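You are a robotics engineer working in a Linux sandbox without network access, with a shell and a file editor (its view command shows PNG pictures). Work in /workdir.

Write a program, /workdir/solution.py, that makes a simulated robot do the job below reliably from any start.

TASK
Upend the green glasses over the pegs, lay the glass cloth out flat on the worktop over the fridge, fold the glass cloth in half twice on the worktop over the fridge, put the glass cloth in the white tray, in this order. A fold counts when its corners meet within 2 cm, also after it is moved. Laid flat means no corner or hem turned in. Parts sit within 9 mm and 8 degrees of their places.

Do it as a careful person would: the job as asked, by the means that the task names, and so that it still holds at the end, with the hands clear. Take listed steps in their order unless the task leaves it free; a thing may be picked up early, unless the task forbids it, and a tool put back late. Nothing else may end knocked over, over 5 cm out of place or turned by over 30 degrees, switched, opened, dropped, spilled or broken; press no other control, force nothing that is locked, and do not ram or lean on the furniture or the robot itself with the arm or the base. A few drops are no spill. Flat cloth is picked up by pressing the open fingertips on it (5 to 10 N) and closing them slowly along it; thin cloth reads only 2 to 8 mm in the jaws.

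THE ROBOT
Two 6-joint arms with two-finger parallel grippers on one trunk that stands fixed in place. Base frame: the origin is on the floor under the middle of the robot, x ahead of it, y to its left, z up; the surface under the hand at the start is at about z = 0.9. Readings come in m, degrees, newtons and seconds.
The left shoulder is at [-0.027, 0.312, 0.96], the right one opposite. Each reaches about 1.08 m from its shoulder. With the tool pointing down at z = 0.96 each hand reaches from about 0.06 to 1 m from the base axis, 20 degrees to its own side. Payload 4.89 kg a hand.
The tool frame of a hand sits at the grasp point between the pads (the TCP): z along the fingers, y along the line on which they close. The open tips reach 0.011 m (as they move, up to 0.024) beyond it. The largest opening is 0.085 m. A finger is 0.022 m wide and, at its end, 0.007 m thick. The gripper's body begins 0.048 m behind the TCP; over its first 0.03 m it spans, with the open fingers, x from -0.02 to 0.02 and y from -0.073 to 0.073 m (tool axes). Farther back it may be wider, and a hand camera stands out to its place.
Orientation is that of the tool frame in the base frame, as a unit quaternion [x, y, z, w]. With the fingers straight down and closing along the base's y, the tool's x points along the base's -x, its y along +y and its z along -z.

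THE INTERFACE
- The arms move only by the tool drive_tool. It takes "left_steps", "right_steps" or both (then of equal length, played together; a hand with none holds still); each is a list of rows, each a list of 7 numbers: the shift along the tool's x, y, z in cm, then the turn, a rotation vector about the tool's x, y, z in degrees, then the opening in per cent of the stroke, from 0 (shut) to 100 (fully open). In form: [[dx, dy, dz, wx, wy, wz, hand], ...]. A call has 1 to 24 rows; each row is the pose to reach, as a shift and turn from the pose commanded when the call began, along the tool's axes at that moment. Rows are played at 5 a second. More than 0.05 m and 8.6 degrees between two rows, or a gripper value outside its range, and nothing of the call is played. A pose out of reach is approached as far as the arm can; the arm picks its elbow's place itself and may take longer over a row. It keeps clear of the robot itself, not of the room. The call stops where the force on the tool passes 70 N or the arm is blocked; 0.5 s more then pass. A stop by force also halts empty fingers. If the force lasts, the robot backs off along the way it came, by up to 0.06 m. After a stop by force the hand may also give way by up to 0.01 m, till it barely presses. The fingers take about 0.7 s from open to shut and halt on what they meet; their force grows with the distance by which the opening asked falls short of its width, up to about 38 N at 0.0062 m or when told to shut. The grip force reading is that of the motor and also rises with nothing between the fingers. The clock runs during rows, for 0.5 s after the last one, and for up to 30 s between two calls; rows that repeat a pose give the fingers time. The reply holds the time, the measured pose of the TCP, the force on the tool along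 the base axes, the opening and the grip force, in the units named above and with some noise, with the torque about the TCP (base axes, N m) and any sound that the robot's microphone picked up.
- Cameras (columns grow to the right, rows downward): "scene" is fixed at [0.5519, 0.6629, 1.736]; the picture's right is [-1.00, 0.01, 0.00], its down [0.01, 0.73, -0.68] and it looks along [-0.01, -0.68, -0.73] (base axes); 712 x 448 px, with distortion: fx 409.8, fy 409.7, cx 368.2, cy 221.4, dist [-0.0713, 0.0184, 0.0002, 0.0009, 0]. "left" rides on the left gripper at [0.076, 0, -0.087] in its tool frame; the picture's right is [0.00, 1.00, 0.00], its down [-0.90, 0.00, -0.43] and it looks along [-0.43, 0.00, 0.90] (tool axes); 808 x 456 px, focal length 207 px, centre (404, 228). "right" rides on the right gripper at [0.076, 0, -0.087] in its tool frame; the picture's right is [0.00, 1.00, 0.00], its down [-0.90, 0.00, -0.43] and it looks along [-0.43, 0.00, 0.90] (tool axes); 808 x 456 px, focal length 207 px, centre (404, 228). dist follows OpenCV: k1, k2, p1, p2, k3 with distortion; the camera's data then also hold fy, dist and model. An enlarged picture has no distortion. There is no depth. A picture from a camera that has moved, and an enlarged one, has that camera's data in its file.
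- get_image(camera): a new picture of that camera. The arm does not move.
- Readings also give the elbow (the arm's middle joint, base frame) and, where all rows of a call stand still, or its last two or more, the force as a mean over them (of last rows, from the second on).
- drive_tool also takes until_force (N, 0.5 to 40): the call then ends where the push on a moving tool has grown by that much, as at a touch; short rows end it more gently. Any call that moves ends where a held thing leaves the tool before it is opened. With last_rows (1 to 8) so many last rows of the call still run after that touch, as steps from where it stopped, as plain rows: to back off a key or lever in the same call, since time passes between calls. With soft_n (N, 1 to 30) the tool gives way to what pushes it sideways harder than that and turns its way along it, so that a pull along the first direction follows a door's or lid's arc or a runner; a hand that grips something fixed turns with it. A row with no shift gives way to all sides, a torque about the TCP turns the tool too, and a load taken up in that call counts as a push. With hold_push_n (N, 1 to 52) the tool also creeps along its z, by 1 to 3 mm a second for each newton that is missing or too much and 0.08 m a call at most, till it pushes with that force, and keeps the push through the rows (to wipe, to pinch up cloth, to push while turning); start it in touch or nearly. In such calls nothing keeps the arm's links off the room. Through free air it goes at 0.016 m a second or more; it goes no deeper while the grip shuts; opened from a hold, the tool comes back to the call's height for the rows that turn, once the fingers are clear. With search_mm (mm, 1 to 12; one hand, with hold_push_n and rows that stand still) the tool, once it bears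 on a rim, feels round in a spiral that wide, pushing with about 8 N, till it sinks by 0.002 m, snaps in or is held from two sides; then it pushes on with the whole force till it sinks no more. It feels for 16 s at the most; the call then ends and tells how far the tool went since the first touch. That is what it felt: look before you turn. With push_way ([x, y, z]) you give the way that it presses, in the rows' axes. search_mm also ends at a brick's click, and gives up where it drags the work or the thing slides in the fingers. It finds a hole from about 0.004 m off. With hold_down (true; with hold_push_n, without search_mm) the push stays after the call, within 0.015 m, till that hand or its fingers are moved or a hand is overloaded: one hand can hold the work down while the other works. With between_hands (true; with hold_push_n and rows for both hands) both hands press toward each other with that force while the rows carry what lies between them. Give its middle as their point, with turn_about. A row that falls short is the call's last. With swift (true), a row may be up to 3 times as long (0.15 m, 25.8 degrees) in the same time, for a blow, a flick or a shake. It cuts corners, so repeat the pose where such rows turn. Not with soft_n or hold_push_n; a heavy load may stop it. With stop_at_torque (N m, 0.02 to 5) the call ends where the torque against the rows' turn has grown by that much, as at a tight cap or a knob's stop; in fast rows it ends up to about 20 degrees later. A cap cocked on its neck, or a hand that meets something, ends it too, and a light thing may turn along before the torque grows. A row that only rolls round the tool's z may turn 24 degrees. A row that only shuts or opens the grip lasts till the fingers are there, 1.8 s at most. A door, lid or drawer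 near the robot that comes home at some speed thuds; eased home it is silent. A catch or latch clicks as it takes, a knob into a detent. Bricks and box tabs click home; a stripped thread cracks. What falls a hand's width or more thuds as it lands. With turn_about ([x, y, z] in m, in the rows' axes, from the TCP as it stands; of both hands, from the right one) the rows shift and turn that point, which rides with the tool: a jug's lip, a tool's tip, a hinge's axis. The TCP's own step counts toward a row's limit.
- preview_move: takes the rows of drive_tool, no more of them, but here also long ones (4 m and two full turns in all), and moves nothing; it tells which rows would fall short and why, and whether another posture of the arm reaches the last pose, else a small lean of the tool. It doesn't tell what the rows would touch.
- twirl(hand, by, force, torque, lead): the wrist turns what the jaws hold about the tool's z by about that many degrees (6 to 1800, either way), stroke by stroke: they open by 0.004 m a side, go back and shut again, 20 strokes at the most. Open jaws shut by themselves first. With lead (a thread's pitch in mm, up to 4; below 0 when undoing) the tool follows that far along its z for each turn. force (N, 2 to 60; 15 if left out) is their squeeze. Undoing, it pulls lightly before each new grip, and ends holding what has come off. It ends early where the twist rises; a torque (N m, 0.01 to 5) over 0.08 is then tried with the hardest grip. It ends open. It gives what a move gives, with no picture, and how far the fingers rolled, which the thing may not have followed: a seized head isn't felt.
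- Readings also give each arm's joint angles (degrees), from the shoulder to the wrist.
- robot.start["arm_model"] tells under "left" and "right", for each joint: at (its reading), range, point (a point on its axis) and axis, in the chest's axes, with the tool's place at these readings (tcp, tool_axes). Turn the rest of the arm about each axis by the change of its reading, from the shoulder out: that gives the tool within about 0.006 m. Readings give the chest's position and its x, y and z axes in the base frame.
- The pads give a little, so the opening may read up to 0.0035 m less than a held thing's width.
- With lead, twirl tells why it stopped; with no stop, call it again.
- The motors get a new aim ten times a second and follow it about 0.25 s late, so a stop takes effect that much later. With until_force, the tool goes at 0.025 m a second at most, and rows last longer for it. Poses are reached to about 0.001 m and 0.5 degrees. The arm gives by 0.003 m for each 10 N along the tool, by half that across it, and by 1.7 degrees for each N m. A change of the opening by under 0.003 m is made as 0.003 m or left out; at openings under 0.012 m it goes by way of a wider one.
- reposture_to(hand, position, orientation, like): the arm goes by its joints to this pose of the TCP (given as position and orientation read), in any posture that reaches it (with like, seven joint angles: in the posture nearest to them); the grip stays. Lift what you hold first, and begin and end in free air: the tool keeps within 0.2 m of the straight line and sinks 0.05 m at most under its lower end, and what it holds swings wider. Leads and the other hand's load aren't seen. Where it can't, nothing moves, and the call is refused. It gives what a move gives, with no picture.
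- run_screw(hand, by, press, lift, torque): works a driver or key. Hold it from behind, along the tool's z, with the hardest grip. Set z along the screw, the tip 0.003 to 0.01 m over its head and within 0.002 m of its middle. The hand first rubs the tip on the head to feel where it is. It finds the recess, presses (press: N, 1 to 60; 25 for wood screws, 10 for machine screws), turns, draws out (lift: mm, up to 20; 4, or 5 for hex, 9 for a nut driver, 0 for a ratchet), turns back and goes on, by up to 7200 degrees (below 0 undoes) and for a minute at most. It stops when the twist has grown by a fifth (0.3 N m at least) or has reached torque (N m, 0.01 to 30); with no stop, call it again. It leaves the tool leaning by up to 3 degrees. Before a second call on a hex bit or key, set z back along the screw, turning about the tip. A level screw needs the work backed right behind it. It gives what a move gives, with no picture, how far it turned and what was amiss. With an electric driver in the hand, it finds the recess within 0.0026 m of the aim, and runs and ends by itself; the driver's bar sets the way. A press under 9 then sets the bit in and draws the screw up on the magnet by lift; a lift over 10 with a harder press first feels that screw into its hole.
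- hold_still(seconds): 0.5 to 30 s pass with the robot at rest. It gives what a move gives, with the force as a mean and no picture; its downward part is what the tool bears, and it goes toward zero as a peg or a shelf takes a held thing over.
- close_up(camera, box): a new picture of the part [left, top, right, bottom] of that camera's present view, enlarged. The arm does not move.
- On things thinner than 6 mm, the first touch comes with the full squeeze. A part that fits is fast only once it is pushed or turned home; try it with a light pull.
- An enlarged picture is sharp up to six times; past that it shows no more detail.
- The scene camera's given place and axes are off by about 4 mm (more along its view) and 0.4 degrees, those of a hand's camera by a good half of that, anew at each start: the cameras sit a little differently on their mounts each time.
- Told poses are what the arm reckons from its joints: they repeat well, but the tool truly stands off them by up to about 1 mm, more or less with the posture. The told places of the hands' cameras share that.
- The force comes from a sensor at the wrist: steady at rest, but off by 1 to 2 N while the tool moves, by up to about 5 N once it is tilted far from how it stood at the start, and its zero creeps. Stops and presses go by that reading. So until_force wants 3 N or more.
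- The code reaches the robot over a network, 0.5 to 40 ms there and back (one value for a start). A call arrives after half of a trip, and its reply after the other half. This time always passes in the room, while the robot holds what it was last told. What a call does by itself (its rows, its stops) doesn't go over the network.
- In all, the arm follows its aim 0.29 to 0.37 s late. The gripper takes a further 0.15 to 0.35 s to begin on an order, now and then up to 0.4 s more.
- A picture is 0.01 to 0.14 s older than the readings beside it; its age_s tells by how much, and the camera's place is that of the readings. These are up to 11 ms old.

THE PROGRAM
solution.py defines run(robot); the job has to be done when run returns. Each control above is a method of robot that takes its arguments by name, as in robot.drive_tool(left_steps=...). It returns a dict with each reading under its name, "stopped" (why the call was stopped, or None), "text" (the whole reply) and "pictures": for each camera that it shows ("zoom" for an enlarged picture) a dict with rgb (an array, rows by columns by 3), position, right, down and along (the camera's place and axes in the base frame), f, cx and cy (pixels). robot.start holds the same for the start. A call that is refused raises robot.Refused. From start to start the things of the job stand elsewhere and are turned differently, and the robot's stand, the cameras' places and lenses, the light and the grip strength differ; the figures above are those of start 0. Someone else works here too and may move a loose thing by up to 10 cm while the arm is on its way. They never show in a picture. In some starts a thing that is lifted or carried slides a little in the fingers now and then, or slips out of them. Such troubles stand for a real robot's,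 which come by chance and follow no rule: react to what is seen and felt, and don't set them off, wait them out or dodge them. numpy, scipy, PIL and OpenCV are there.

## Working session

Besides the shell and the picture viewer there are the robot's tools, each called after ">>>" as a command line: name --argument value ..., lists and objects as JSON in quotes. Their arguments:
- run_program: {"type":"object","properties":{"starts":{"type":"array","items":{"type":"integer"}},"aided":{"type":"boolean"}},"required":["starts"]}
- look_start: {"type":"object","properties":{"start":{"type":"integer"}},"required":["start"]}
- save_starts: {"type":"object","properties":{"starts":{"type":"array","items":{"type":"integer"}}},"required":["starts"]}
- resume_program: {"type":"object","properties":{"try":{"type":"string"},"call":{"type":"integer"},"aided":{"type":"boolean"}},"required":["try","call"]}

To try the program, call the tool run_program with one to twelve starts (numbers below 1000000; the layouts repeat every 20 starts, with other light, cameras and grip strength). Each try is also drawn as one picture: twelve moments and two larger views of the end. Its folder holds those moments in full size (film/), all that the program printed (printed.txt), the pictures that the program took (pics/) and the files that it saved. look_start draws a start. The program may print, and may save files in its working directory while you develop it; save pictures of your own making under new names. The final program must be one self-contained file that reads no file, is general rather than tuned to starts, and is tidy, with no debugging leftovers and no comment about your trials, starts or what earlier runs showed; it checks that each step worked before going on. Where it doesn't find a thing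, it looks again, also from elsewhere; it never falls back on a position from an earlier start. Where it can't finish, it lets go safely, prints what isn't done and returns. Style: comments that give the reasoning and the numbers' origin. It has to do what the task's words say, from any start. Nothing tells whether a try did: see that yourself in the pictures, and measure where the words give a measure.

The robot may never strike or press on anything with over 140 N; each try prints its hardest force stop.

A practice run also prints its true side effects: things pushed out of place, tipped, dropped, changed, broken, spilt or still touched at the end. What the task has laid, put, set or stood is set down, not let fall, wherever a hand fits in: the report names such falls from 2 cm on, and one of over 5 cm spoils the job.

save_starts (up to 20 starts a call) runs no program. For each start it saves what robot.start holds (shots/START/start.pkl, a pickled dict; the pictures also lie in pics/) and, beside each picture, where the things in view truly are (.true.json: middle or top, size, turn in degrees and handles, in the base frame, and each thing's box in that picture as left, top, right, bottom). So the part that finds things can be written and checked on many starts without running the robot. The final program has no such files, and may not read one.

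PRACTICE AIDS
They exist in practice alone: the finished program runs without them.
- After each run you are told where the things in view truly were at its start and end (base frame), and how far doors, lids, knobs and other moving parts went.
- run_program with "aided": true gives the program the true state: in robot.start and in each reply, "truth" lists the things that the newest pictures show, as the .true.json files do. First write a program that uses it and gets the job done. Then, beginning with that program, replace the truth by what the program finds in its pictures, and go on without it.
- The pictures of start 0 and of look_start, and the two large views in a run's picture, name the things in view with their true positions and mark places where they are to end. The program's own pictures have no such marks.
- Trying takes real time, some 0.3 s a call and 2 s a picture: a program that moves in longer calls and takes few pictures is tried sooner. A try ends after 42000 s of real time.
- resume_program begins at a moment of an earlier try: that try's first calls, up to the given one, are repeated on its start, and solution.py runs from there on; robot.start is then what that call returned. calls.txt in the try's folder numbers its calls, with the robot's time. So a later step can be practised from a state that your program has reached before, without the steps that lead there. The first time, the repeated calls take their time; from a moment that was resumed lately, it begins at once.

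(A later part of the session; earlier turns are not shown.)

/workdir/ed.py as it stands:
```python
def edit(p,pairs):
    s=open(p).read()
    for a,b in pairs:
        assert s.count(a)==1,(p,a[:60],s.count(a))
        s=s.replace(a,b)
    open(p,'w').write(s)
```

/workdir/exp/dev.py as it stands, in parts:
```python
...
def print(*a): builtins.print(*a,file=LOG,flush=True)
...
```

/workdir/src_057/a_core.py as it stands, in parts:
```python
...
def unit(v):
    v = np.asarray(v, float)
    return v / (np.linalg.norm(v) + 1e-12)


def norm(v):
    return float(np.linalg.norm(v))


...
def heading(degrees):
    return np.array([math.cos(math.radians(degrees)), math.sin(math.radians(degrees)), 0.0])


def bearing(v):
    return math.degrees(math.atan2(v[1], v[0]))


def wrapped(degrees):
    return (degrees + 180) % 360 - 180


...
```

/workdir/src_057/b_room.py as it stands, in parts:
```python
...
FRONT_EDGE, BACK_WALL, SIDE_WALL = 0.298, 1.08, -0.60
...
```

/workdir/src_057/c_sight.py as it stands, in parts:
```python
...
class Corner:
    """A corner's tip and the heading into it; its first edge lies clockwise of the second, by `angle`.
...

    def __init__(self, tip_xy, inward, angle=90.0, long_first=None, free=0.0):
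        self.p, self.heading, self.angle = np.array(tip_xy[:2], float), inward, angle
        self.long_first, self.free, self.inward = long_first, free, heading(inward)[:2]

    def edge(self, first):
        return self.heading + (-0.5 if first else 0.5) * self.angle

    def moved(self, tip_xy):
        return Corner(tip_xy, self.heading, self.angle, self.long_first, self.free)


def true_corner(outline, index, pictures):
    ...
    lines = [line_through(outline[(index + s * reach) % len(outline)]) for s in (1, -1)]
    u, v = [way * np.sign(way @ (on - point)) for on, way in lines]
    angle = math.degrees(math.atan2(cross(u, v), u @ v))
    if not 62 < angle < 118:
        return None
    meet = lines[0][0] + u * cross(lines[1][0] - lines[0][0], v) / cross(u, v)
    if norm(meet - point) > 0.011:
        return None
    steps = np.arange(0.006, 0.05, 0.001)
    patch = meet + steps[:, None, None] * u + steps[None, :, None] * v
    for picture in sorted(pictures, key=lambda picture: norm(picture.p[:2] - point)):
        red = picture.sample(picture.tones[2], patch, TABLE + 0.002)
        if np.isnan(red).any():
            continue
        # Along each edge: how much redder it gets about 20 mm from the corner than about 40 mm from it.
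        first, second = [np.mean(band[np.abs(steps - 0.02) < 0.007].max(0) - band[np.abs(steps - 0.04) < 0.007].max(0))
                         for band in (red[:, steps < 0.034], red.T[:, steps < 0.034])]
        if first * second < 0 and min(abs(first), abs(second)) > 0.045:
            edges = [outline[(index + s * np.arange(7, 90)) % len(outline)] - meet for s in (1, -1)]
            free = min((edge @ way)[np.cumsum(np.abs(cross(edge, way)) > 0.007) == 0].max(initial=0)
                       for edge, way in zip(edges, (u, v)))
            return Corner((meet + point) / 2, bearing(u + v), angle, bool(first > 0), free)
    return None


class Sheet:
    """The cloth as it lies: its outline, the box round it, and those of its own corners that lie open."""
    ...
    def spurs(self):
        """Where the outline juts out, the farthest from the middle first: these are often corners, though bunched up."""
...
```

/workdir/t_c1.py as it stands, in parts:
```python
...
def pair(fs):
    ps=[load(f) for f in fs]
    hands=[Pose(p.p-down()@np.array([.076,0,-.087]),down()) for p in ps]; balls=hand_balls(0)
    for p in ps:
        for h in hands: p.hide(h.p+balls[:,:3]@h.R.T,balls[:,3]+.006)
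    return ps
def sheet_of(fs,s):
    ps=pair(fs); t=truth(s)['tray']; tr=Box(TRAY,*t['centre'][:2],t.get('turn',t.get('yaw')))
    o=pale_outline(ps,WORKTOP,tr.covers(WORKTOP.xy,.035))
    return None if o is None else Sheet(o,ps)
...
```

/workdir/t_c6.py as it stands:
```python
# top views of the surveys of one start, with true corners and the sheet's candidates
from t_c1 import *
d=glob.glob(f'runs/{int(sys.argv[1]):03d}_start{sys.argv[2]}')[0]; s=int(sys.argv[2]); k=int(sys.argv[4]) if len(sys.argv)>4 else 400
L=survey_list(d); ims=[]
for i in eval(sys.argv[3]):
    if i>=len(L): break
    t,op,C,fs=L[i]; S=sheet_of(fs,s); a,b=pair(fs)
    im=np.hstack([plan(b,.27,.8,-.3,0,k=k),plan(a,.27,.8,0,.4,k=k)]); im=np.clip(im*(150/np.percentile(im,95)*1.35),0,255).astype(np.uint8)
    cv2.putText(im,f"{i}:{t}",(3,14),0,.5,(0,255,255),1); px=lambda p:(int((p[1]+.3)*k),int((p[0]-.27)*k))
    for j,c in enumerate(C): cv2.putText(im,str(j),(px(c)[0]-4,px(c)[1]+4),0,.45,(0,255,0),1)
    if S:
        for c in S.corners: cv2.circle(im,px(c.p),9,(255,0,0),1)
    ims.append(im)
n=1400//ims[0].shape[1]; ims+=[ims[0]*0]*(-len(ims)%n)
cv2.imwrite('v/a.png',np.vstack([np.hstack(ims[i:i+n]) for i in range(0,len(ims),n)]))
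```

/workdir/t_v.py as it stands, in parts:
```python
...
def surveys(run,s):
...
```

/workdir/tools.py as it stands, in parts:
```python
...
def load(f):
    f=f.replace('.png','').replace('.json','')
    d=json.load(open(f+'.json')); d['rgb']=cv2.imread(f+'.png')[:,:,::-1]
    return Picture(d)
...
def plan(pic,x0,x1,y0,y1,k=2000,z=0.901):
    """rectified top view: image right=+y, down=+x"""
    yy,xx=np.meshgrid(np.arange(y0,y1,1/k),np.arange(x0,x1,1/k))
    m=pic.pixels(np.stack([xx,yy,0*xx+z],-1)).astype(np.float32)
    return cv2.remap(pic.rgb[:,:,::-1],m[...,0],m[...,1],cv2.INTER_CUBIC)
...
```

View /workdir/v/a.png

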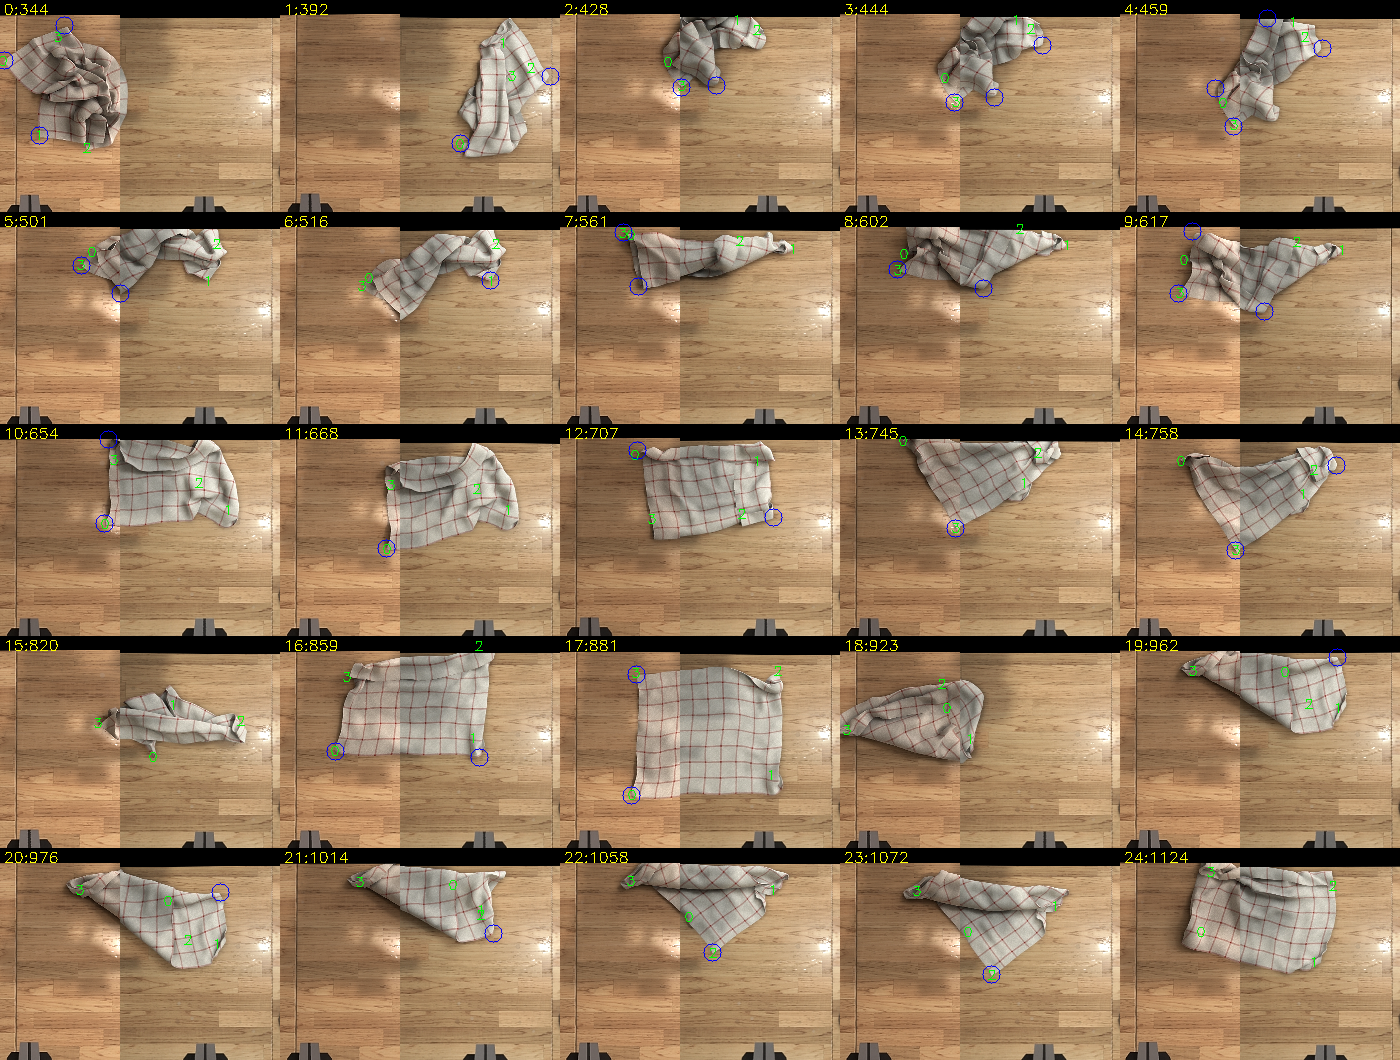

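```bash
cd /workdir && grep -v "dent\|curl\|tip\|over \|line" runs/060_start122/log.txt | cut -c1-170 | awk '$1>=758||f{f=1;print}' | sed -n '/^758/,$p' | head -64
```

```text
758 survey L(569,210,333)w0.0 R(560,-230,326)w0.0 T 0.41 (365,-150,30) (446,156,1) (387,184,37) (587,-11,6) D 335 219
   option False (0, 0) 132 0.096
774 pinched L(377,201,6)w6.5 R(548,-1,1)w5.6 T 0.4 (380,-148,31) (449,162,1) (384,196,58) (565,-3,1) D 345 202
   span 0.263 [-0.9 -3.6 -1. ] [0.2 3.5 0.4]
779 hang L(500,195,358)w4.0 R(499,-74,359)w2.4 T 0.2 (422,-96,119) (446,197,203) (503,185,411) (512,-81,341) D 413 317
786 laid L(350,233,10)w4.0 R(350,-36,7)w2.4 T 0.41 (483,-68,1) (431,207,9) (353,223,62) (366,-49,8) D 325 264
   mishap the cloth has caught on a finger 797
   S 0.233 (319,62,343,73)
820 survey L(570,210,335)w0.0 R(560,-230,325)w0.0 T 0.26 (574,82,5) (444,132,2) (485,300,41) (490,-57,5) D 238 195
   option True (0, 0) 85 0.096
839 pinched L(512,283,0)w7.6 R(490,-27,2)w4.3 T 0.22 (575,83,5) (442,131,2) (495,270,40) (502,-62,4) D 206 202
   span 0.322 [-0.2 -3.  -1.5] [-0.2  1.9  0. ]
845 hang L(499,224,358)w4.0 R(500,-104,358)w4.0 T 0.12 (531,-137,139) (478,187,174) (497,202,397) (498,-138,345) D 427 368
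851 laid L(351,220,8)w4.0 R(350,-101,8)w4.0 T 0.6 (557,-163,1) (525,182,10) (350,198,47) (363,-135,9) D 419 356
   S 0.619 (356,225,364,255) (560,-162)130L91 (573,199)-151S42
859 survey L(571,211,336)w0.0 R(560,-230,325)w0.0 T 0.65 (558,-163,2) (525,182,10) (297,196,1) (375,-134,26) D 444 350
876 shoved L(590,182,2)w85.6 R(590,-62,1)w85.9 T 0.82 (667,-123,1) (620,226,8) (360,244,1) (364,-111,1) D 478 423
   S 0.789 (353,302,367,297) (366,-108)51S89 (669,-120)135L90
881 survey L(568,211,332)w0.0 R(557,-229,323)w0.0 T 0.82 (668,-122,1) (619,226,9) (360,244,1) (364,-111,1) D 478 423
   option False (0, 180) -3 0.064
898 pinched L(636,-90,1)w7.6 R(396,-78,2)w2.9 T 0.76 (650,-106,1) (622,212,5) (366,246,1) (381,-94,1) D 452 390
   mishap the cloth is not in the fingers 904
   S 0.365 (371,38,346,178)
923 survey L(570,210,335)w0.0 R(560,-230,326)w0.0 T 0.38 (451,-34,5) (529,23,1) (391,-47,1) (505,-284,10) D 62 308
   option False (0, 0) 102 0.077
941 pinched L(422,33,2)w3.6 R(485,-295,0)w4.0 T 0.31 (447,-36,8) (501,23,1) (387,-45,1) (483,-288,11) D 61 312
   span 0.367 [-0.1 -2.3 -1.3] [0.3 1.6 0.5]
948 hang L(501,246,357)w2.4 R(499,-127,357)w4.0 T 0.17 (476,122,293) (492,239,249) (510,184,261) (500,-120,368) D 78 378
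954 laid L(350,245,8)w2.4 R(351,-124,8)w4.0 T 0.36 (364,121,1) (452,250,1) (439,185,3) (351,-117,19) D 99 381
   S 0.372 (390,18,413,177) (323,244)-34L89
962 survey L(570,210,336)w0.0 R(560,-231,326)w0.0 T 0.39 (361,111,1) (452,244,1) (442,172,2) (359,-119,8) D 101 375
970 shoved L(512,164,2)w85.6 R(560,-231,326)w0.0 T 0.4 (404,118,1) (510,242,1) (502,170,2) (374,-103,3) D 111 371
   S 0.385 (383,20,410,177) (382,250)-38L81
976 survey L(568,210,332)w0.0 R(560,-230,326)w0.0 T 0.4 (404,118,1) (511,242,1) (501,169,1) (377,-102,1) D 110 369
   option False (0, 0) 83 0.07
992 pinched L(404,227,1)w6.5 R(362,-109,0)w4.0 T 0.35 (408,131,1) (498,237,1) (506,176,1) (364,-95,0) D 108 358
   span 0.364 [-0.6 -1.  -1.2] [ 0.8 -0.2  0.5]
999 hang L(503,245,355)w3.2 R(500,-126,358)w4.0 T 0.19 (469,137,305) (520,193,293) (537,204,292) (503,-112,349) D 96 311
1006 laid L(351,242,8)w3.2 R(350,-122,9)w4.0 T 0.31 (367,135,1) (424,202,12) (436,203,9) (355,-108,1) D 97 318
   S 0.314 (400,9,387,161) (484,233)-124S85
1014 survey L(570,210,336)w0.0 R(560,-229,326)w0.0 T 0.33 (365,132,1) (426,201,11) (438,202,7) (357,-102,1) D 101 311
   option False (0, 0) 69 0.067
1036 pinched L(470,209,3)w4.3 R(348,-109,0)w4.0 T 0.3 (365,132,1) (447,193,6) (450,192,8) (348,-104,0) D 104 313
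   span 0.388 [-0.4 -2.6 -0.8] [0.8 1.1 0.7]
1044 hang L(502,257,357)w4.0 R(500,-137,358)w3.6 T 0.2 (452,31,216) (512,238,333) (456,93,139) (500,-132,358) D 99 371
1050 laid L(348,255,9)w4.0 R(350,-135,9)w3.6 T 0.34 (440,28,1) (371,241,18) (534,84,5) (350,-130,8) D 109 372
   S 0.341 (371,76,291,272) (532,82)173S87
1058 survey L(570,210,335)w0.0 R(561,-230,327)w0.0 T 0.36 (443,21,1) (376,232,14) (533,81,6) (354,-123,1) D 108 356
1066 shoved L(505,92,1)w86.4 R(560,-230,327)w0.0 T 0.38 (481,19,1) (417,236,14) (589,78,2) (378,-110,1) D 123 348
   S 0.358 (331,107,305,283) (587,80)171S107
1072 survey L(570,210,335)w0.0 R(560,-230,327)w0.0 T 0.38 (481,18,1) (417,236,14) (588,78,5) (378,-110,1) D 123 348
   option False (180, 0) 48 0.083
1102 pinched L(559,83,1)w3.6 R(376,-118,0)w4.3 T 0.34 (484,21,1) (435,230,14) (585,77,11) (374,-115,0) D 116 351
   span 0.311 [-0.3 -1.6 -1.1] [0.4 0.3 1.2]
1110 hang L(499,219,356)w3.6 R(500,-98,357)w4.0 T 0.15 (458,-97,159) (486,180,132) (500,245,366) (495,-97,350) D 402 353
1116 laid L(352,217,7)w3.6 R(350,-97,9)w4.0 T 0.56 (481,-98,6) (558,184,1) (352,243,17) (345,-95,5) D 365 351
   S 0.6 (328,209,331,251)
1124 survey L(570,211,336)w0.0 R(561,-230,326)w0.0 T 0.63 (481,-98,6) (557,183,1) (367,232,15) (331,-73,23) D 349 342
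1142 shoved L(700,205,1)w85.6 R(700,-5,1)w85.6 T 0.86 (750,-124,1) (756,262,1) (486,306,3) (475,-43,7) D 505 415
   S 0.836 (376,285,403,286) (474,-69)44S87 (756,-121)119L57
1148 survey L(567,210,329)w0.0 R(559,-231,321)w0.0 T 0.87 (751,-124,1) (756,262,1) (485,306,3) (475,-43,7) D 506 415
   option True (180, 180) 169 0.051
1164 pinched L(504,-40,2)w2.4 R(735,-85,2)w5.6 T 0.85 (740,-102,1) (757,262,1) (485,306,3) (486,-29,1) D 481 398
   span 0.237 [ 0.1 -2.1 -1. ] [0.1 0.9 0.8]
```

```bash
cd /workdir && for d in runs/058_* runs/056_*; do echo $d $(grep "seat" $d/log.txt | awk '{printf "%s ",$2}') "|" $(grep -c "glass:" $d/log.txt) $(grep mishap $d/log.txt | cut -c10-60 | tr '\n' ';'); done; cat runs/060_start122/printed.txt | head -20
```

```text
runs/058_start112 2 1 1 2 4 | 0
runs/058_start113 0 1 -3 -8 3 | 0
runs/058_start114 -1 -1 -4 -2 -1 | 0
runs/058_start115 -1 -2 -2 1 -4 | 0
runs/058_start116 3 0 7 2 3 | 0
runs/058_start117 0 1 3 1 -1 | 0
runs/058_start118 -2 0 0 0 -1 | 0 stopped in row 10 (left hand): the force on the to;
runs/058_start119 1 2 0 0 -1 | 0
runs/058_start120 3 -1 -2 2 7 | 0
runs/058_start121 2 2 -1 3 3 | 0
runs/058_start122 2 -1 2 1 2 | 0
runs/058_start123 2 -2 2 1 1 | 0
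runs/056_start100 0 0 -3 -1 3 | 0
runs/056_start101 4 3 -1 1 3 | 0
runs/056_start102 -1 -2 -1 -3 -2 | 0
runs/056_start103 2 -1 1 -4 1 | 0
runs/056_start104 2 4 2 -7 3 | 0
runs/056_start105 1 -2 -1 3 -2 | 0
runs/056_start106 0 -4 2 8 -3 | 0 a corner of the cloth is not where it was 434; a corner of the cloth is not where it was 449; a corner of the cloth is not where it was 495; a corner of the cloth is not where it was 507; a corner of the cloth is not where it was 520; a corner of the cloth is not where it was 561; a corner of the cloth is not where it was 574; a corner of the cloth is not where it was 585; a corner of the cloth is not where it was 596; a corner of the cloth is not where it was 641; a corner of the cloth is not where it was 653;
runs/056_start107 0 0 -1 -1 0 | 0
runs/056_start108 0 4 5 1 1 | 0
runs/056_start109 -1 0 -5 -3 0 | 0
runs/056_start110 -1 2 -2 3 5 | 1
runs/056_start111 | 0
   mishap stopped in row 6 (left hand): the held thing left  437
   mishap the cloth has caught on a finger 797
   mishap the cloth is not in the fingers 904
TROUBLE Trouble('the cloth does not come right') 1265
```

```bash
cd /workdir && python t_c6.py 56 110 "range(0,15)" 400 && cp v/a.png v/b.png && python t_c6.py 58 118 "range(0,15)" 400 && python -c "
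import cv2,numpy as np
cv2.imwrite('v/a.png',np.vstack([cv2.imread('v/b.png'),cv2.imread('v/a.png')]))"
```

```text
(no output)
```

View /workdir/v/a.png

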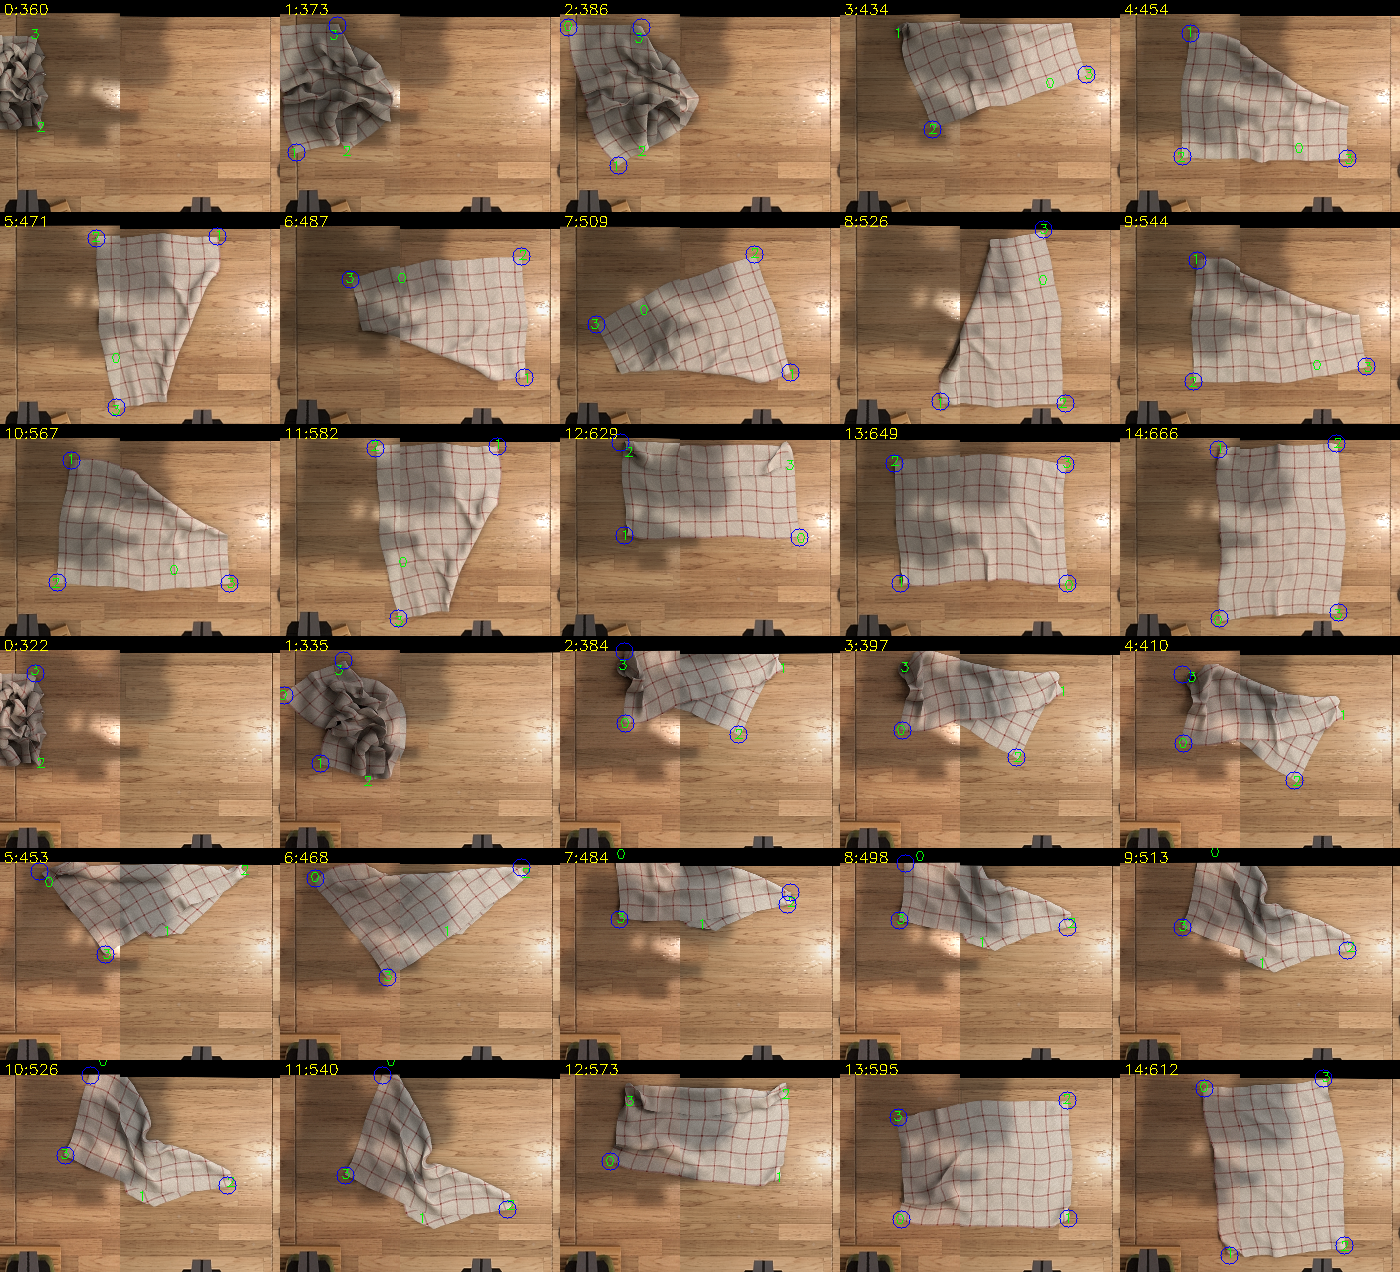

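```bash
cd /workdir && cp -r src src_060 && python - <<'E'
from ed import edit
edit('src/c_sight.py',[('''    steps = np.arange(0.006, 0.05, 0.001)
    patch = meet + steps[:, None, None] * u + steps[None, :, None] * v
''','''    patch = meet + INSIDE_CORNER[:, None, None] * u + INSIDE_CORNER[None, :, None] * v
'''),
('''        # Along each edge: how much redder it gets about 20 mm from the corner than about 40 mm from it.
        first, second = [np.mean(band[np.abs(steps - 0.02) < 0.007].max(0) - band[np.abs(steps - 0.04) < 0.007].max(0))
                         for band in (red[:, steps < 0.034], red.T[:, steps < 0.034])]
        if first * second < 0 and min(abs(first), abs(second)) > 0.045:
''','''        first, second = [(corner_patterns() @ standardised(patch)).max() for patch in (red, red.T)]
        if max(first, second) > 0.45:
'''),
('''            return Corner((meet + point) / 2, bearing(u + v), angle, bool(first > 0), free)
''','''            return Corner((meet + point) / 2, bearing(u + v), angle, bool(first > second), free, max(first, second))
'''),
('''long_first=None, free=0.0):
        self.p, self.heading, self.angle = np.array(tip_xy[:2], float), inward, angle
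        self.long_first, self.free, self.inward = long_first, free, heading(inward)[:2]
''','''long_first=None, free=0.0, match=0.0):
        self.p, self.heading, self.angle = np.array(tip_xy[:2], float), inward, angle
        self.long_first, self.free, self.match, self.inward = long_first, free, match, heading(inward)[:2]
'''),
('''self.angle, self.long_first, self.free)

''','''self.angle, self.long_first, self.free, self.match)


INSIDE_CORNER = np.arange(0.006, 0.05, 0.001)


def standardised(patch):
    return unit(patch.ravel() - patch.mean())


@functools.cache
def corner_patterns():
    """The red lines inside a corner whose first edge is the long one, shifted by up to 6 mm either way."""
    def lines(place):
        return np.exp(-0.5 * (((INSIDE_CORNER - place + 0.02) % 0.04 - 0.02) / 0.002) ** 2)

    return np.array([standardised(lines(0.02 + along)[:, None] + lines(0.04 + across))
                     for along, across in itertools.product(np.arange(-0.006, 0.0055, 0.001), repeat=2)])

''')])
E
cat > t_c7.py <<'E'
from t_c1 import *
D=pickle.load(open('v/surveys.pkl','rb')); out=[]
pk=lambda c:dict(p=c.p,heading=c.heading,angle=c.angle,long_first=c.long_first,free=c.free,match=c.match)
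for d,s,t,op,C,fs in D:
    S=sheet_of(fs,s)
    if S is not None: out.append(dict(d=d,s=s,t=t,op=op,C=C,fs=fs,outline=S.outline.astype(np.float32),corners=[pk(c) for c in S.corners]))
pickle.dump(out,open('v/sheets.pkl','wb'))
E
time python t_c7.py
```

```text
real	1m7.609s
user	0m58.728s
sys	0m8.247s
```

```bash
cd /workdir && cat > t_c8.py <<'E'
from t_c1 import *
def sheets():
    out=[]
    for e in pickle.load(open('v/sheets.pkl','rb')):
        S=Sheet.__new__(Sheet); S.outline=e['outline'].astype(float); S.middle=np.array(cv2.minAreaRect(e['outline'])[0]); S.area=cv2.contourArea(e['outline']); S.share=S.area/.1408
        S.corners=[Corner(c['p'],c['heading'],c['angle'],c['long_first'],c['free'],c['match']) for c in e['corners']]
        out.append((e,S))
    return out
def which(C,p,tol=.025):
    d=np.linalg.norm(C[:,:2]-p,axis=1); return int(d.argmin()) if d.min()<tol else None
if __name__=='__main__':
    A=sheets()
    # the pair after the first slide
    M=[]
    seen=set()
    for e,S in A:
        if int(e['d'][5:8])<50 or e['d'] in seen or S.middle[1]<-.15 or S.outline[:,1].min()<-.33: continue
        seen.add(e['d']); m={which(e['C'],c.p):round(c.match,2) for c in S.corners}; M.append((m.get(0,0),m.get(1,0),m.get(2,0),m.get(3,0),m.get(None,0)))
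    M=np.array(M); print(len(M)); [print(j,np.sort(M[:,j])[:12],np.sort(M[:,j])[-5:]) for j in range(5)]
    rows=[]
    for e,S in A:
        if int(e['d'][5:8])>=50 and e['t']<0: continue
        for c in S.corners:
            if c.p[0]>FRONT_EDGE+.02: rows.append((c.match,c.free,which(e['C'],c.p,.015) is not None,S.share))
    R=np.array(rows,float)
    for lo in np.arange(.45,1,.05):
        print(round(lo,2),*[f"{int(R[k,2].sum())}/{k.sum()}" for f0,f1 in((0,.03),(.03,.045),(.045,.06),(.06,.2)) for k in [(R[:,0]>=lo)&(R[:,0]<lo+.05)&(R[:,1]>=f0)&(R[:,1]<f1)]])
E
python t_c8.py
```

```text
72
0 [0.52 0.54 0.58 0.76 0.82 0.85 0.87 0.87 0.88 0.89 0.89 0.89] [0.96 0.96 0.96 0.96 0.96]
1 [0.61 0.75 0.82 0.83 0.84 0.85 0.85 0.86 0.87 0.87 0.87 0.88] [0.96 0.97 0.97 0.97 0.97]
2 [0. 0. 0. 0. 0. 0. 0. 0. 0. 0. 0. 0.] [0.69 0.72 0.72 0.75 0.8 ]
3 [0. 0. 0. 0. 0. 0. 0. 0. 0. 0. 0. 0.] [0.   0.5  0.54 0.57 0.59]
4 [0.   0.   0.   0.   0.   0.   0.   0.   0.   0.45 0.46 0.47] [0.65 0.65 0.66 0.69 0.69]
0.45 0/5 76/104 34/58 20/51
0.5 0/15 34/58 13/43 13/39
0.55 1/3 22/25 8/35 11/29
0.6 1/1 17/23 3/24 14/28
0.65 0/0 6/10 6/17 6/23
0.7 0/0 7/10 6/7 17/31
0.75 0/0 4/4 7/7 11/20
0.8 0/0 2/2 13/13 36/43
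0.85 0/0 2/2 5/6 69/72
0.9 0/0 0/0 4/4 242/245
0.95 0/0 0/0 0/0 70/70
```

```bash
cd /workdir && cat > t_c9.py <<'E'
from t_c8 import *
A=sheets(); rows=[]
for e,S in A:
    if S.middle[1]<-.15 or S.outline[:,1].min()<-.33: continue
    good=[c for c in S.corners if c.match>.75 and c.free>.03]
    cands=good+[s for s in S.spurs() if all(norm(s.p-c.p)>.025 for c in good)]
    for a in good:
        i=which(e['C'],a.p,.015)
        if i is None or a.p[0]<FRONT_EDGE+.015: continue
        for first in (True,False):
            long=a.long_first==first; L=.44 if long else .32; nb=(i^1) if long else 3-i
            for b in cands:
                if b is a: continue
                way=b.p-a.p; inside=wrapped(bearing(way)-a.edge(first))*(1 if first else -1)
                j=which(e['C'],b.p,.03)
                rows.append((inside,norm(way)/L,b in good,j==nb,j is not None and j!=i,j==(i+2)%4,b.free,long,b.long_first!=a.long_first))
R=np.array(rows,float)
for g in (1,0):
    print('good' if g else 'spur','rows ratio, columns angle inward'); an=[-60,-35,-20,-10,0,10,20,30,45,60]; print('    ',*[f'{x:>9}' for x in an[:-1]])
    for r0,r1 in zip([.3,.45,.6,.7,.8,.9,1.03],[.45,.6,.7,.8,.9,1.03,1.3]):
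        print(f'{r0:4}',*[f"{int(R[k,3].sum())}/{int(R[k,4].sum())}/{k.sum()}".rjust(9) for a0,a1 in zip(an,an[1:]) for k in [(R[:,2]==g)&(R[:,0]>=a0)&(R[:,0]<a1)&(R[:,1]>=r0)&(R[:,1]<r1)]])
# spurs: how often a real corner
rows=[]
for e,S in A:
    if S.middle[1]<-.15 or S.outline[:,1].min()<-.33 or S.share>.7: continue
    good=[c for c in S.corners if c.match>.75 and c.free>.03]
    for s in S.spurs():
        if all(norm(s.p-c.p)>.025 for c in good): rows.append((s.free,norm(s.p-S.middle),which(e['C'],s.p,.03) is not None))
R=np.array(rows,float); print('spurs: rows jut, columns distance from middle .0 .12 .16 .2 .24')
for f0,f1 in zip([.018,.024,.03,.035,.04],[.024,.03,.035,.04,.06]):
    print(f0,*[f"{int(R[k,2].sum())}/{k.sum()}".rjust(8) for a0,a1 in zip([0,.12,.16,.2,.24],[.12,.16,.2,.24,.4]) for k in [(R[:,0]>=f0)&(R[:,0]<f1)&(R[:,1]>=a0)&(R[:,1]<a1)]])
E
python t_c9.py
```

```text
good rows ratio, columns angle inward
           -60       -35       -20       -10         0        10        20        30        45
 0.3     3/3/3     1/2/2     2/4/4     0/0/1     0/0/0     0/0/0     0/0/0     0/0/0     0/0/0
0.45     0/0/0   9/10/10  32/32/33  42/43/43     2/2/5     0/0/0     0/0/0     0/0/0     0/0/0
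 0.6     0/0/0     0/1/1  11/15/15  66/67/67     6/6/6     0/0/0     0/0/0     0/1/1     3/4/4
 0.7     0/0/0     0/0/0     1/1/1     3/3/4    6/6/11     2/3/4     0/0/0     0/0/0     0/0/0
 0.8     0/0/0     0/2/2     0/1/1     1/1/1     1/2/2     2/2/2     1/1/1     0/0/0     1/1/1
 0.9     0/0/0     0/0/0     3/3/3  25/28/28 102/104/104     8/8/8     4/4/4     0/3/3     1/1/1
1.03     0/0/0     0/0/0     0/1/1     0/0/0     0/1/1     0/1/1     0/2/5   0/21/31     0/3/3
spur rows ratio, columns angle inward
           -60       -35       -20       -10         0        10        20        30        45
 0.3     0/0/0     5/6/8  64/64/71    4/4/16     2/2/8     0/0/2     0/0/4     0/0/0     0/0/4
0.45     0/0/3     1/1/1    3/4/10    7/7/25 35/36/106     0/0/2     0/0/0     2/2/2     1/1/2
 0.6     0/0/0     0/0/0     2/2/7     2/3/9    3/6/20     0/1/9   0/25/74     0/0/6     0/0/3
 0.7     0/0/0     0/0/0     2/3/5    4/4/26    6/7/39   2/60/67     1/1/7    0/5/11     0/1/2
 0.8     0/0/0     0/0/0     4/4/8  16/16/36    8/8/14   1/14/20     0/4/8    0/6/10     0/0/8
 0.9     0/0/0     0/0/0     0/1/1     5/5/5  36/38/43  17/18/37    0/4/25    2/3/10    0/2/10
1.03     0/0/0     0/0/0     0/0/0     0/0/2     2/2/4     0/1/3    0/2/14  0/25/106    0/9/15
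spurs: rows jut, columns distance from middle .0 .12 .16 .2 .24
0.018     3/15    15/43    21/56     4/15      0/0
0.024     4/14    35/95    48/89     2/21      0/4
0.03     1/20    20/66    42/71    28/61      6/9
0.035     0/14     6/20    10/48    15/39     4/11
0.04     3/14     6/11    12/14    26/40    12/19
```

```bash
cd /workdir && cat > t_ca.py <<'E'
from t_c8 import *
A=sheets(); seen=set(); ims=[]; k=900
for e,S in A:
    if int(e['d'][5:8])<50 or e['d'] in seen or S.middle[1]<-.15 or S.outline[:,1].min()<-.33: continue
    seen.add(e['d']); m={which(e['C'],c.p):round(c.match,2) for c in S.corners}
    if min(m.get(0,0),m.get(1,0))<.84:
        print(e['d'],m); a,b=pair(e['fs']); im=plan(b,.3,.7,-.34,.05,k=k); im=np.clip(im*(200/np.percentile(im,95)),0,255).astype(np.uint8)
        px=lambda p:(int((p[1]+.34)*k),int((p[0]-.3)*k)); cv2.putText(im,e['d'][5:],(3,14),0,.5,(0,255,255),1)
        for c in S.corners: cv2.circle(im,px(c.p),9,(255,0,0),1); cv2.putText(im,f'{c.match:.2f}',(px(c.p)[0]+9,px(c.p)[1]+14),0,.45,(0,255,0),1)
        ims.append(im)
n=4; ims+=[ims[0]*0]*(-len(ims)%n)
cv2.imwrite('v/a.png',np.vstack([np.hstack(ims[i:i+n]) for i in range(0,len(ims),n)]))
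E
python t_ca.py
```

```text
runs/050_start54 {0: np.float64(0.58), 1: np.float64(0.91), None: np.float64(0.45)}
runs/051_start69 {0: np.float64(0.93), 1: np.float64(0.75)}
runs/051_start70 {0: np.float64(0.76), 1: np.float64(0.9), None: np.float64(0.62)}
runs/051_start71 {0: np.float64(0.94), 1: np.float64(0.83)}
runs/055_start87 {0: np.float64(0.54), 1: np.float64(0.93)}
runs/055_start89 {0: np.float64(0.82), 1: np.float64(0.94), 3: np.float64(0.54)}
runs/055_start99 {None: np.float64(0.5), 0: np.float64(0.87), 1: np.float64(0.82)}
runs/056_start105 {0: np.float64(0.88), 1: np.float64(0.61), None: np.float64(0.5)}
runs/058_start112 {None: np.float64(0.59), 0: np.float64(0.52), 1: np.float64(0.88), 2: np.float64(0.49)}
```

View /workdir/v/a.png

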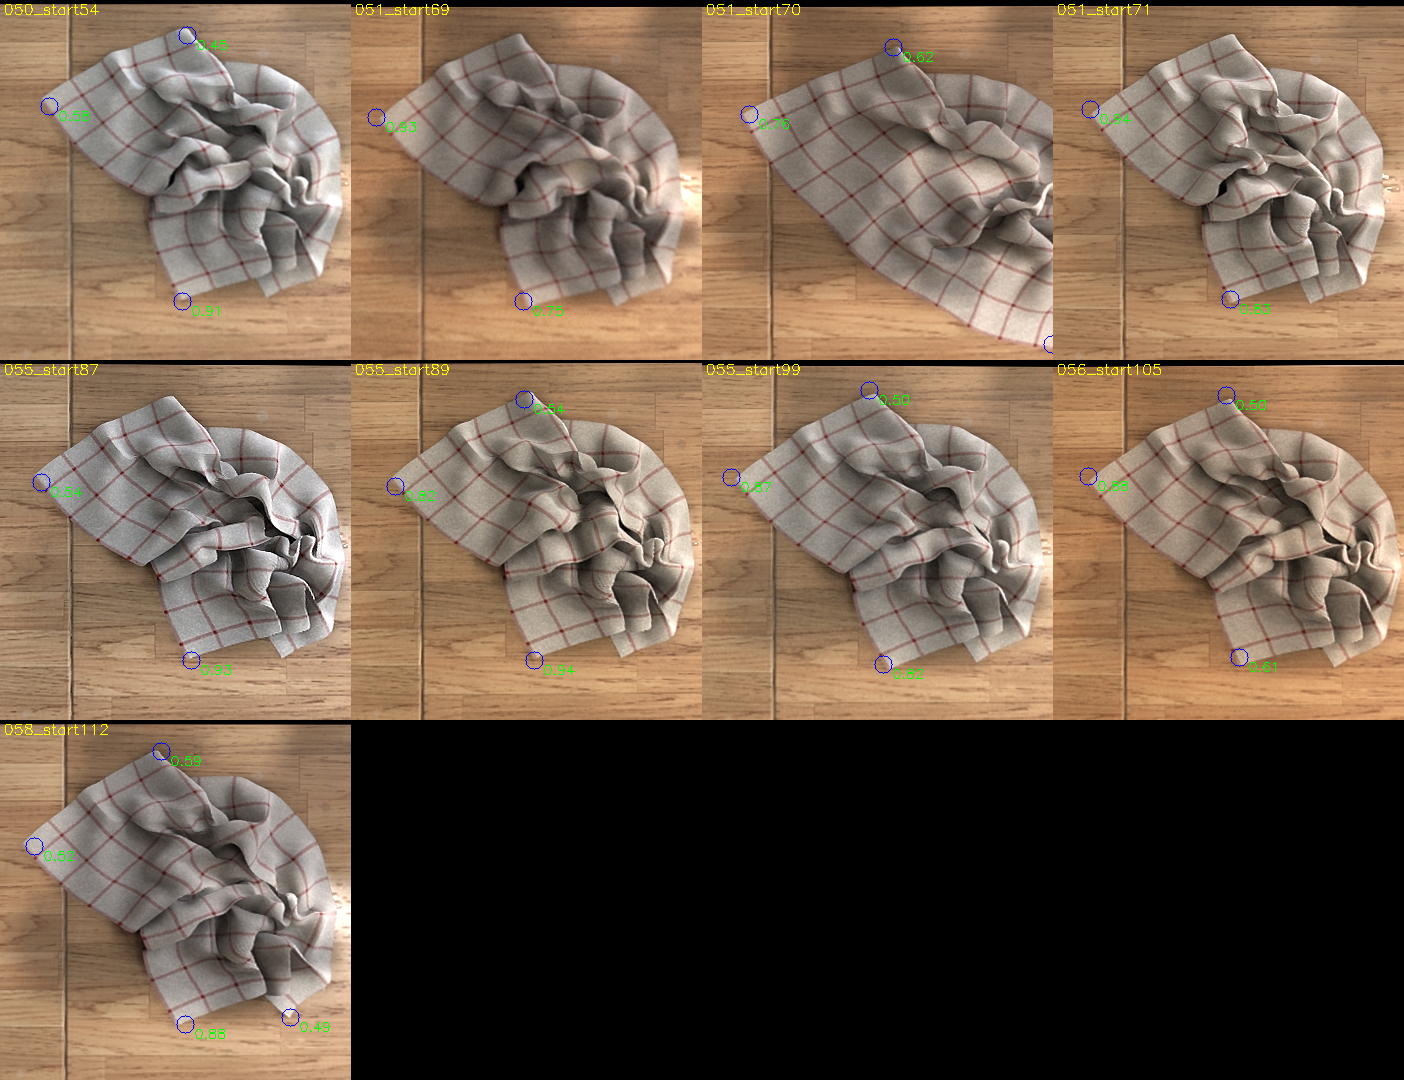

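```bash
cd /workdir && cat > t_cb.py <<'E'
import pickle,numpy as np,itertools
O=pickle.load(open('v/cands.pkl','rb')); steps=np.arange(-0.01,0.09,0.001)
def run(hi,lo_s,hi_s,slopes,comb,sig=.002):
    m=(steps>.0055)&(steps<hi); st=steps[m]
    def std(p): p=p.ravel()-p.mean(); return p/(np.linalg.norm(p)+1e-9)
    P={pl:np.array([std(np.exp(-.5*(((st[:,None]+k*(st[None]-.025)-pl-s+.02)%.04-.02)/sig)**2)) for s in np.arange(lo_s,hi_s+1e-4,.001) for k in slopes]) for pl in (.02,.04)}
    for c in O:
        c['m']=0
        for r in c['reds']:
            red=r.astype(np.float32)[m][:,m]
            if np.isnan(red).any(): continue
            f=lambda r,pl:(P[pl]@std(r)).max()
            c['m']=max(comb(f(red,.02),f(red.T,.04)),comb(f(red.T,.02),f(red,.04))); break
    T=np.array([c['m'] for c in O if c['dist']<.012 and c['free']>.055 and c['z']<.005 and c['p'][0]>.32 and (c['p'][1]>-.32 and c['op']>.42)]); F=np.array([c['m'] for c in O if c['dist']>.03 and c['free']>.03 and c['p'][0]>.32])
    return len(T),len(F),[(round(t,2),int((T<t).sum()),int((F>=t).sum())) for t in np.arange(.6,.86,.05)]
s=lambda a,b:(a+b)/2**.5; mn=lambda a,b:min(a,b)*2**.5
for hi in (.05,.065):
  for rg in ((-.006,.005),(-.009,.005)):
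    for sl in ((0,),(-.1,0,.1),(-.2,-.1,0,.1,.2)):
        for n,cb in (('sum',s),('min',mn)): print(hi,rg,len(sl),n,*run(hi,*rg,sl,cb))
E
python t_cb.py | sed 's/np.float64//g'
```

```text
0.05 (-0.006, 0.005) 1 sum 422 420 [((0.6), 35, 77), ((0.65), 42, 46), ((0.7), 45, 28), ((0.75), 51, 17), ((0.8), 58, 11), ((0.85), 87, 6)]
0.05 (-0.006, 0.005) 1 min 422 420 [((0.6), 46, 20), ((0.65), 54, 18), ((0.7), 64, 10), ((0.75), 75, 7), ((0.8), 107, 4), ((0.85), 181, 1)]
0.05 (-0.006, 0.005) 3 sum 422 420 [((0.6), 28, 124), ((0.65), 33, 94), ((0.7), 40, 66), ((0.75), 44, 33), ((0.8), 48, 21), ((0.85), 57, 11)]
0.05 (-0.006, 0.005) 3 min 422 420 [((0.6), 40, 37), ((0.65), 44, 30), ((0.7), 52, 20), ((0.75), 59, 16), ((0.8), 79, 14), ((0.85), 153, 4)]
0.05 (-0.006, 0.005) 5 sum 422 420 [((0.6), 24, 147), ((0.65), 28, 115), ((0.7), 36, 86), ((0.75), 42, 65), ((0.8), 47, 34), ((0.85), 56, 15)]
0.05 (-0.006, 0.005) 5 min 422 420 [((0.6), 40, 59), ((0.65), 43, 35), ((0.7), 50, 25), ((0.75), 58, 21), ((0.8), 77, 18), ((0.85), 149, 9)]
0.05 (-0.009, 0.005) 1 sum 422 420 [((0.6), 27, 89), ((0.65), 31, 51), ((0.7), 34, 31), ((0.75), 40, 21), ((0.8), 48, 16), ((0.85), 71, 10)]
0.05 (-0.009, 0.005) 1 min 422 420 [((0.6), 38, 26), ((0.65), 45, 24), ((0.7), 51, 14), ((0.75), 63, 10), ((0.8), 92, 6), ((0.85), 168, 2)]
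0.05 (-0.009, 0.005) 3 sum 422 420 [((0.6), 22, 154), ((0.65), 26, 124), ((0.7), 30, 84), ((0.75), 35, 41), ((0.8), 36, 26), ((0.85), 44, 16)]
0.05 (-0.009, 0.005) 3 min 422 420 [((0.6), 31, 46), ((0.65), 34, 36), ((0.7), 41, 25), ((0.75), 47, 21), ((0.8), 62, 19), ((0.85), 139, 6)]
0.05 (-0.009, 0.005) 5 sum 422 420 [((0.6), 19, 189), ((0.65), 23, 153), ((0.7), 27, 116), ((0.75), 33, 88), ((0.8), 34, 45), ((0.85), 43, 19)]
0.05 (-0.009, 0.005) 5 min 422 420 [((0.6), 31, 85), ((0.65), 33, 50), ((0.7), 39, 32), ((0.75), 45, 25), ((0.8), 60, 23), ((0.85), 135, 10)]
0.065 (-0.006, 0.005) 1 sum 422 420 [((0.6), 55, 32), ((0.65), 61, 20), ((0.7), 68, 12), ((0.75), 89, 3), ((0.8), 120, 1), ((0.85), 171, 0)]
0.065 (-0.006, 0.005) 1 min 422 420 [((0.6), 71, 15), ((0.65), 85, 5), ((0.7), 111, 1), ((0.75), 131, 0), ((0.8), 168, 0), ((0.85), 254, 0)]
0.065 (-0.006, 0.005) 3 sum 422 420 [((0.6), 37, 59), ((0.65), 47, 41), ((0.7), 52, 32), ((0.75), 67, 14), ((0.8), 91, 7), ((0.85), 126, 2)]
0.065 (-0.006, 0.005) 3 min 422 420 [((0.6), 53, 31), ((0.65), 63, 21), ((0.7), 77, 12), ((0.75), 96, 6), ((0.8), 126, 3), ((0.85), 225, 1)]
0.065 (-0.006, 0.005) 5 sum 422 420 [((0.6), 32, 85), ((0.65), 41, 56), ((0.7), 47, 42), ((0.75), 63, 19), ((0.8), 87, 9), ((0.85), 122, 5)]
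0.065 (-0.006, 0.005) 5 min 422 420 [((0.6), 47, 44), ((0.65), 60, 26), ((0.7), 74, 15), ((0.75), 91, 9), ((0.8), 124, 5), ((0.85), 224, 2)]
0.065 (-0.009, 0.005) 1 sum 422 420 [((0.6), 46, 37), ((0.65), 50, 22), ((0.7), 58, 15), ((0.75), 76, 6), ((0.8), 106, 2), ((0.85), 155, 1)]
0.065 (-0.009, 0.005) 1 min 422 420 [((0.6), 59, 18), ((0.65), 74, 7), ((0.7), 95, 3), ((0.75), 113, 1), ((0.8), 153, 1), ((0.85), 244, 1)]
0.065 (-0.009, 0.005) 3 sum 422 420 [((0.6), 30, 74), ((0.65), 37, 52), ((0.7), 43, 37), ((0.75), 58, 18), ((0.8), 78, 11), ((0.85), 113, 5)]
0.065 (-0.009, 0.005) 3 min 422 420 [((0.6), 45, 37), ((0.65), 51, 25), ((0.7), 64, 16), ((0.75), 81, 9), ((0.8), 112, 5), ((0.85), 213, 2)]
0.065 (-0.009, 0.005) 5 sum 422 420 [((0.6), 28, 122), ((0.65), 33, 73), ((0.7), 38, 50), ((0.75), 53, 24), ((0.8), 71, 12), ((0.85), 109, 7)]
0.065 (-0.009, 0.005) 5 min 422 420 [((0.6), 39, 60), ((0.65), 46, 32), ((0.7), 60, 18), ((0.75), 75, 11), ((0.8), 111, 6), ((0.85), 212, 3)]
```

```bash
cd /workdir && cat > t_cc.py <<'E'
src=open('t_cb.py').read().split('for hi in')[0]; exec(src)
import cv2
run(.05,-.009,.005,(-.1,0,.1),s)
T=[c for c in O if c['dist']<.012 and c['free']>.055 and c['z']<.005 and c['p'][0]>.32 and (c['p'][1]>-.32 and c['op']>.42) and c['m']<.78]; F=[c for c in O if c['dist']>.03 and c['free']>.03 and c['p'][0]>.32 and c['m']>=.78]
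def rows(L,n=13):
    I=[]
    for c in L:
        im=np.pad(c['rgb'][:,:,::-1],((12,1),(1,1),(0,0))); im=np.clip(im*(200/np.percentile(im,95)),0,255).astype(np.uint8); cv2.putText(im,f"{c['d'][6:8]}_{c['d'][14:]} {c['m']:.2f}",(1,10),0,.38,(0,255,255),1); I.append(im)
    I+=[I[0]*0]*(-len(I)%n); return np.vstack([np.hstack(I[i:i+n]) for i in range(0,len(I),n)])
cv2.imwrite('v/a.png',np.vstack([rows(T),np.full((6,102*13,3),255,np.uint8),rows(F)]))
E
python t_cc.py
```

```text
(no output)
```

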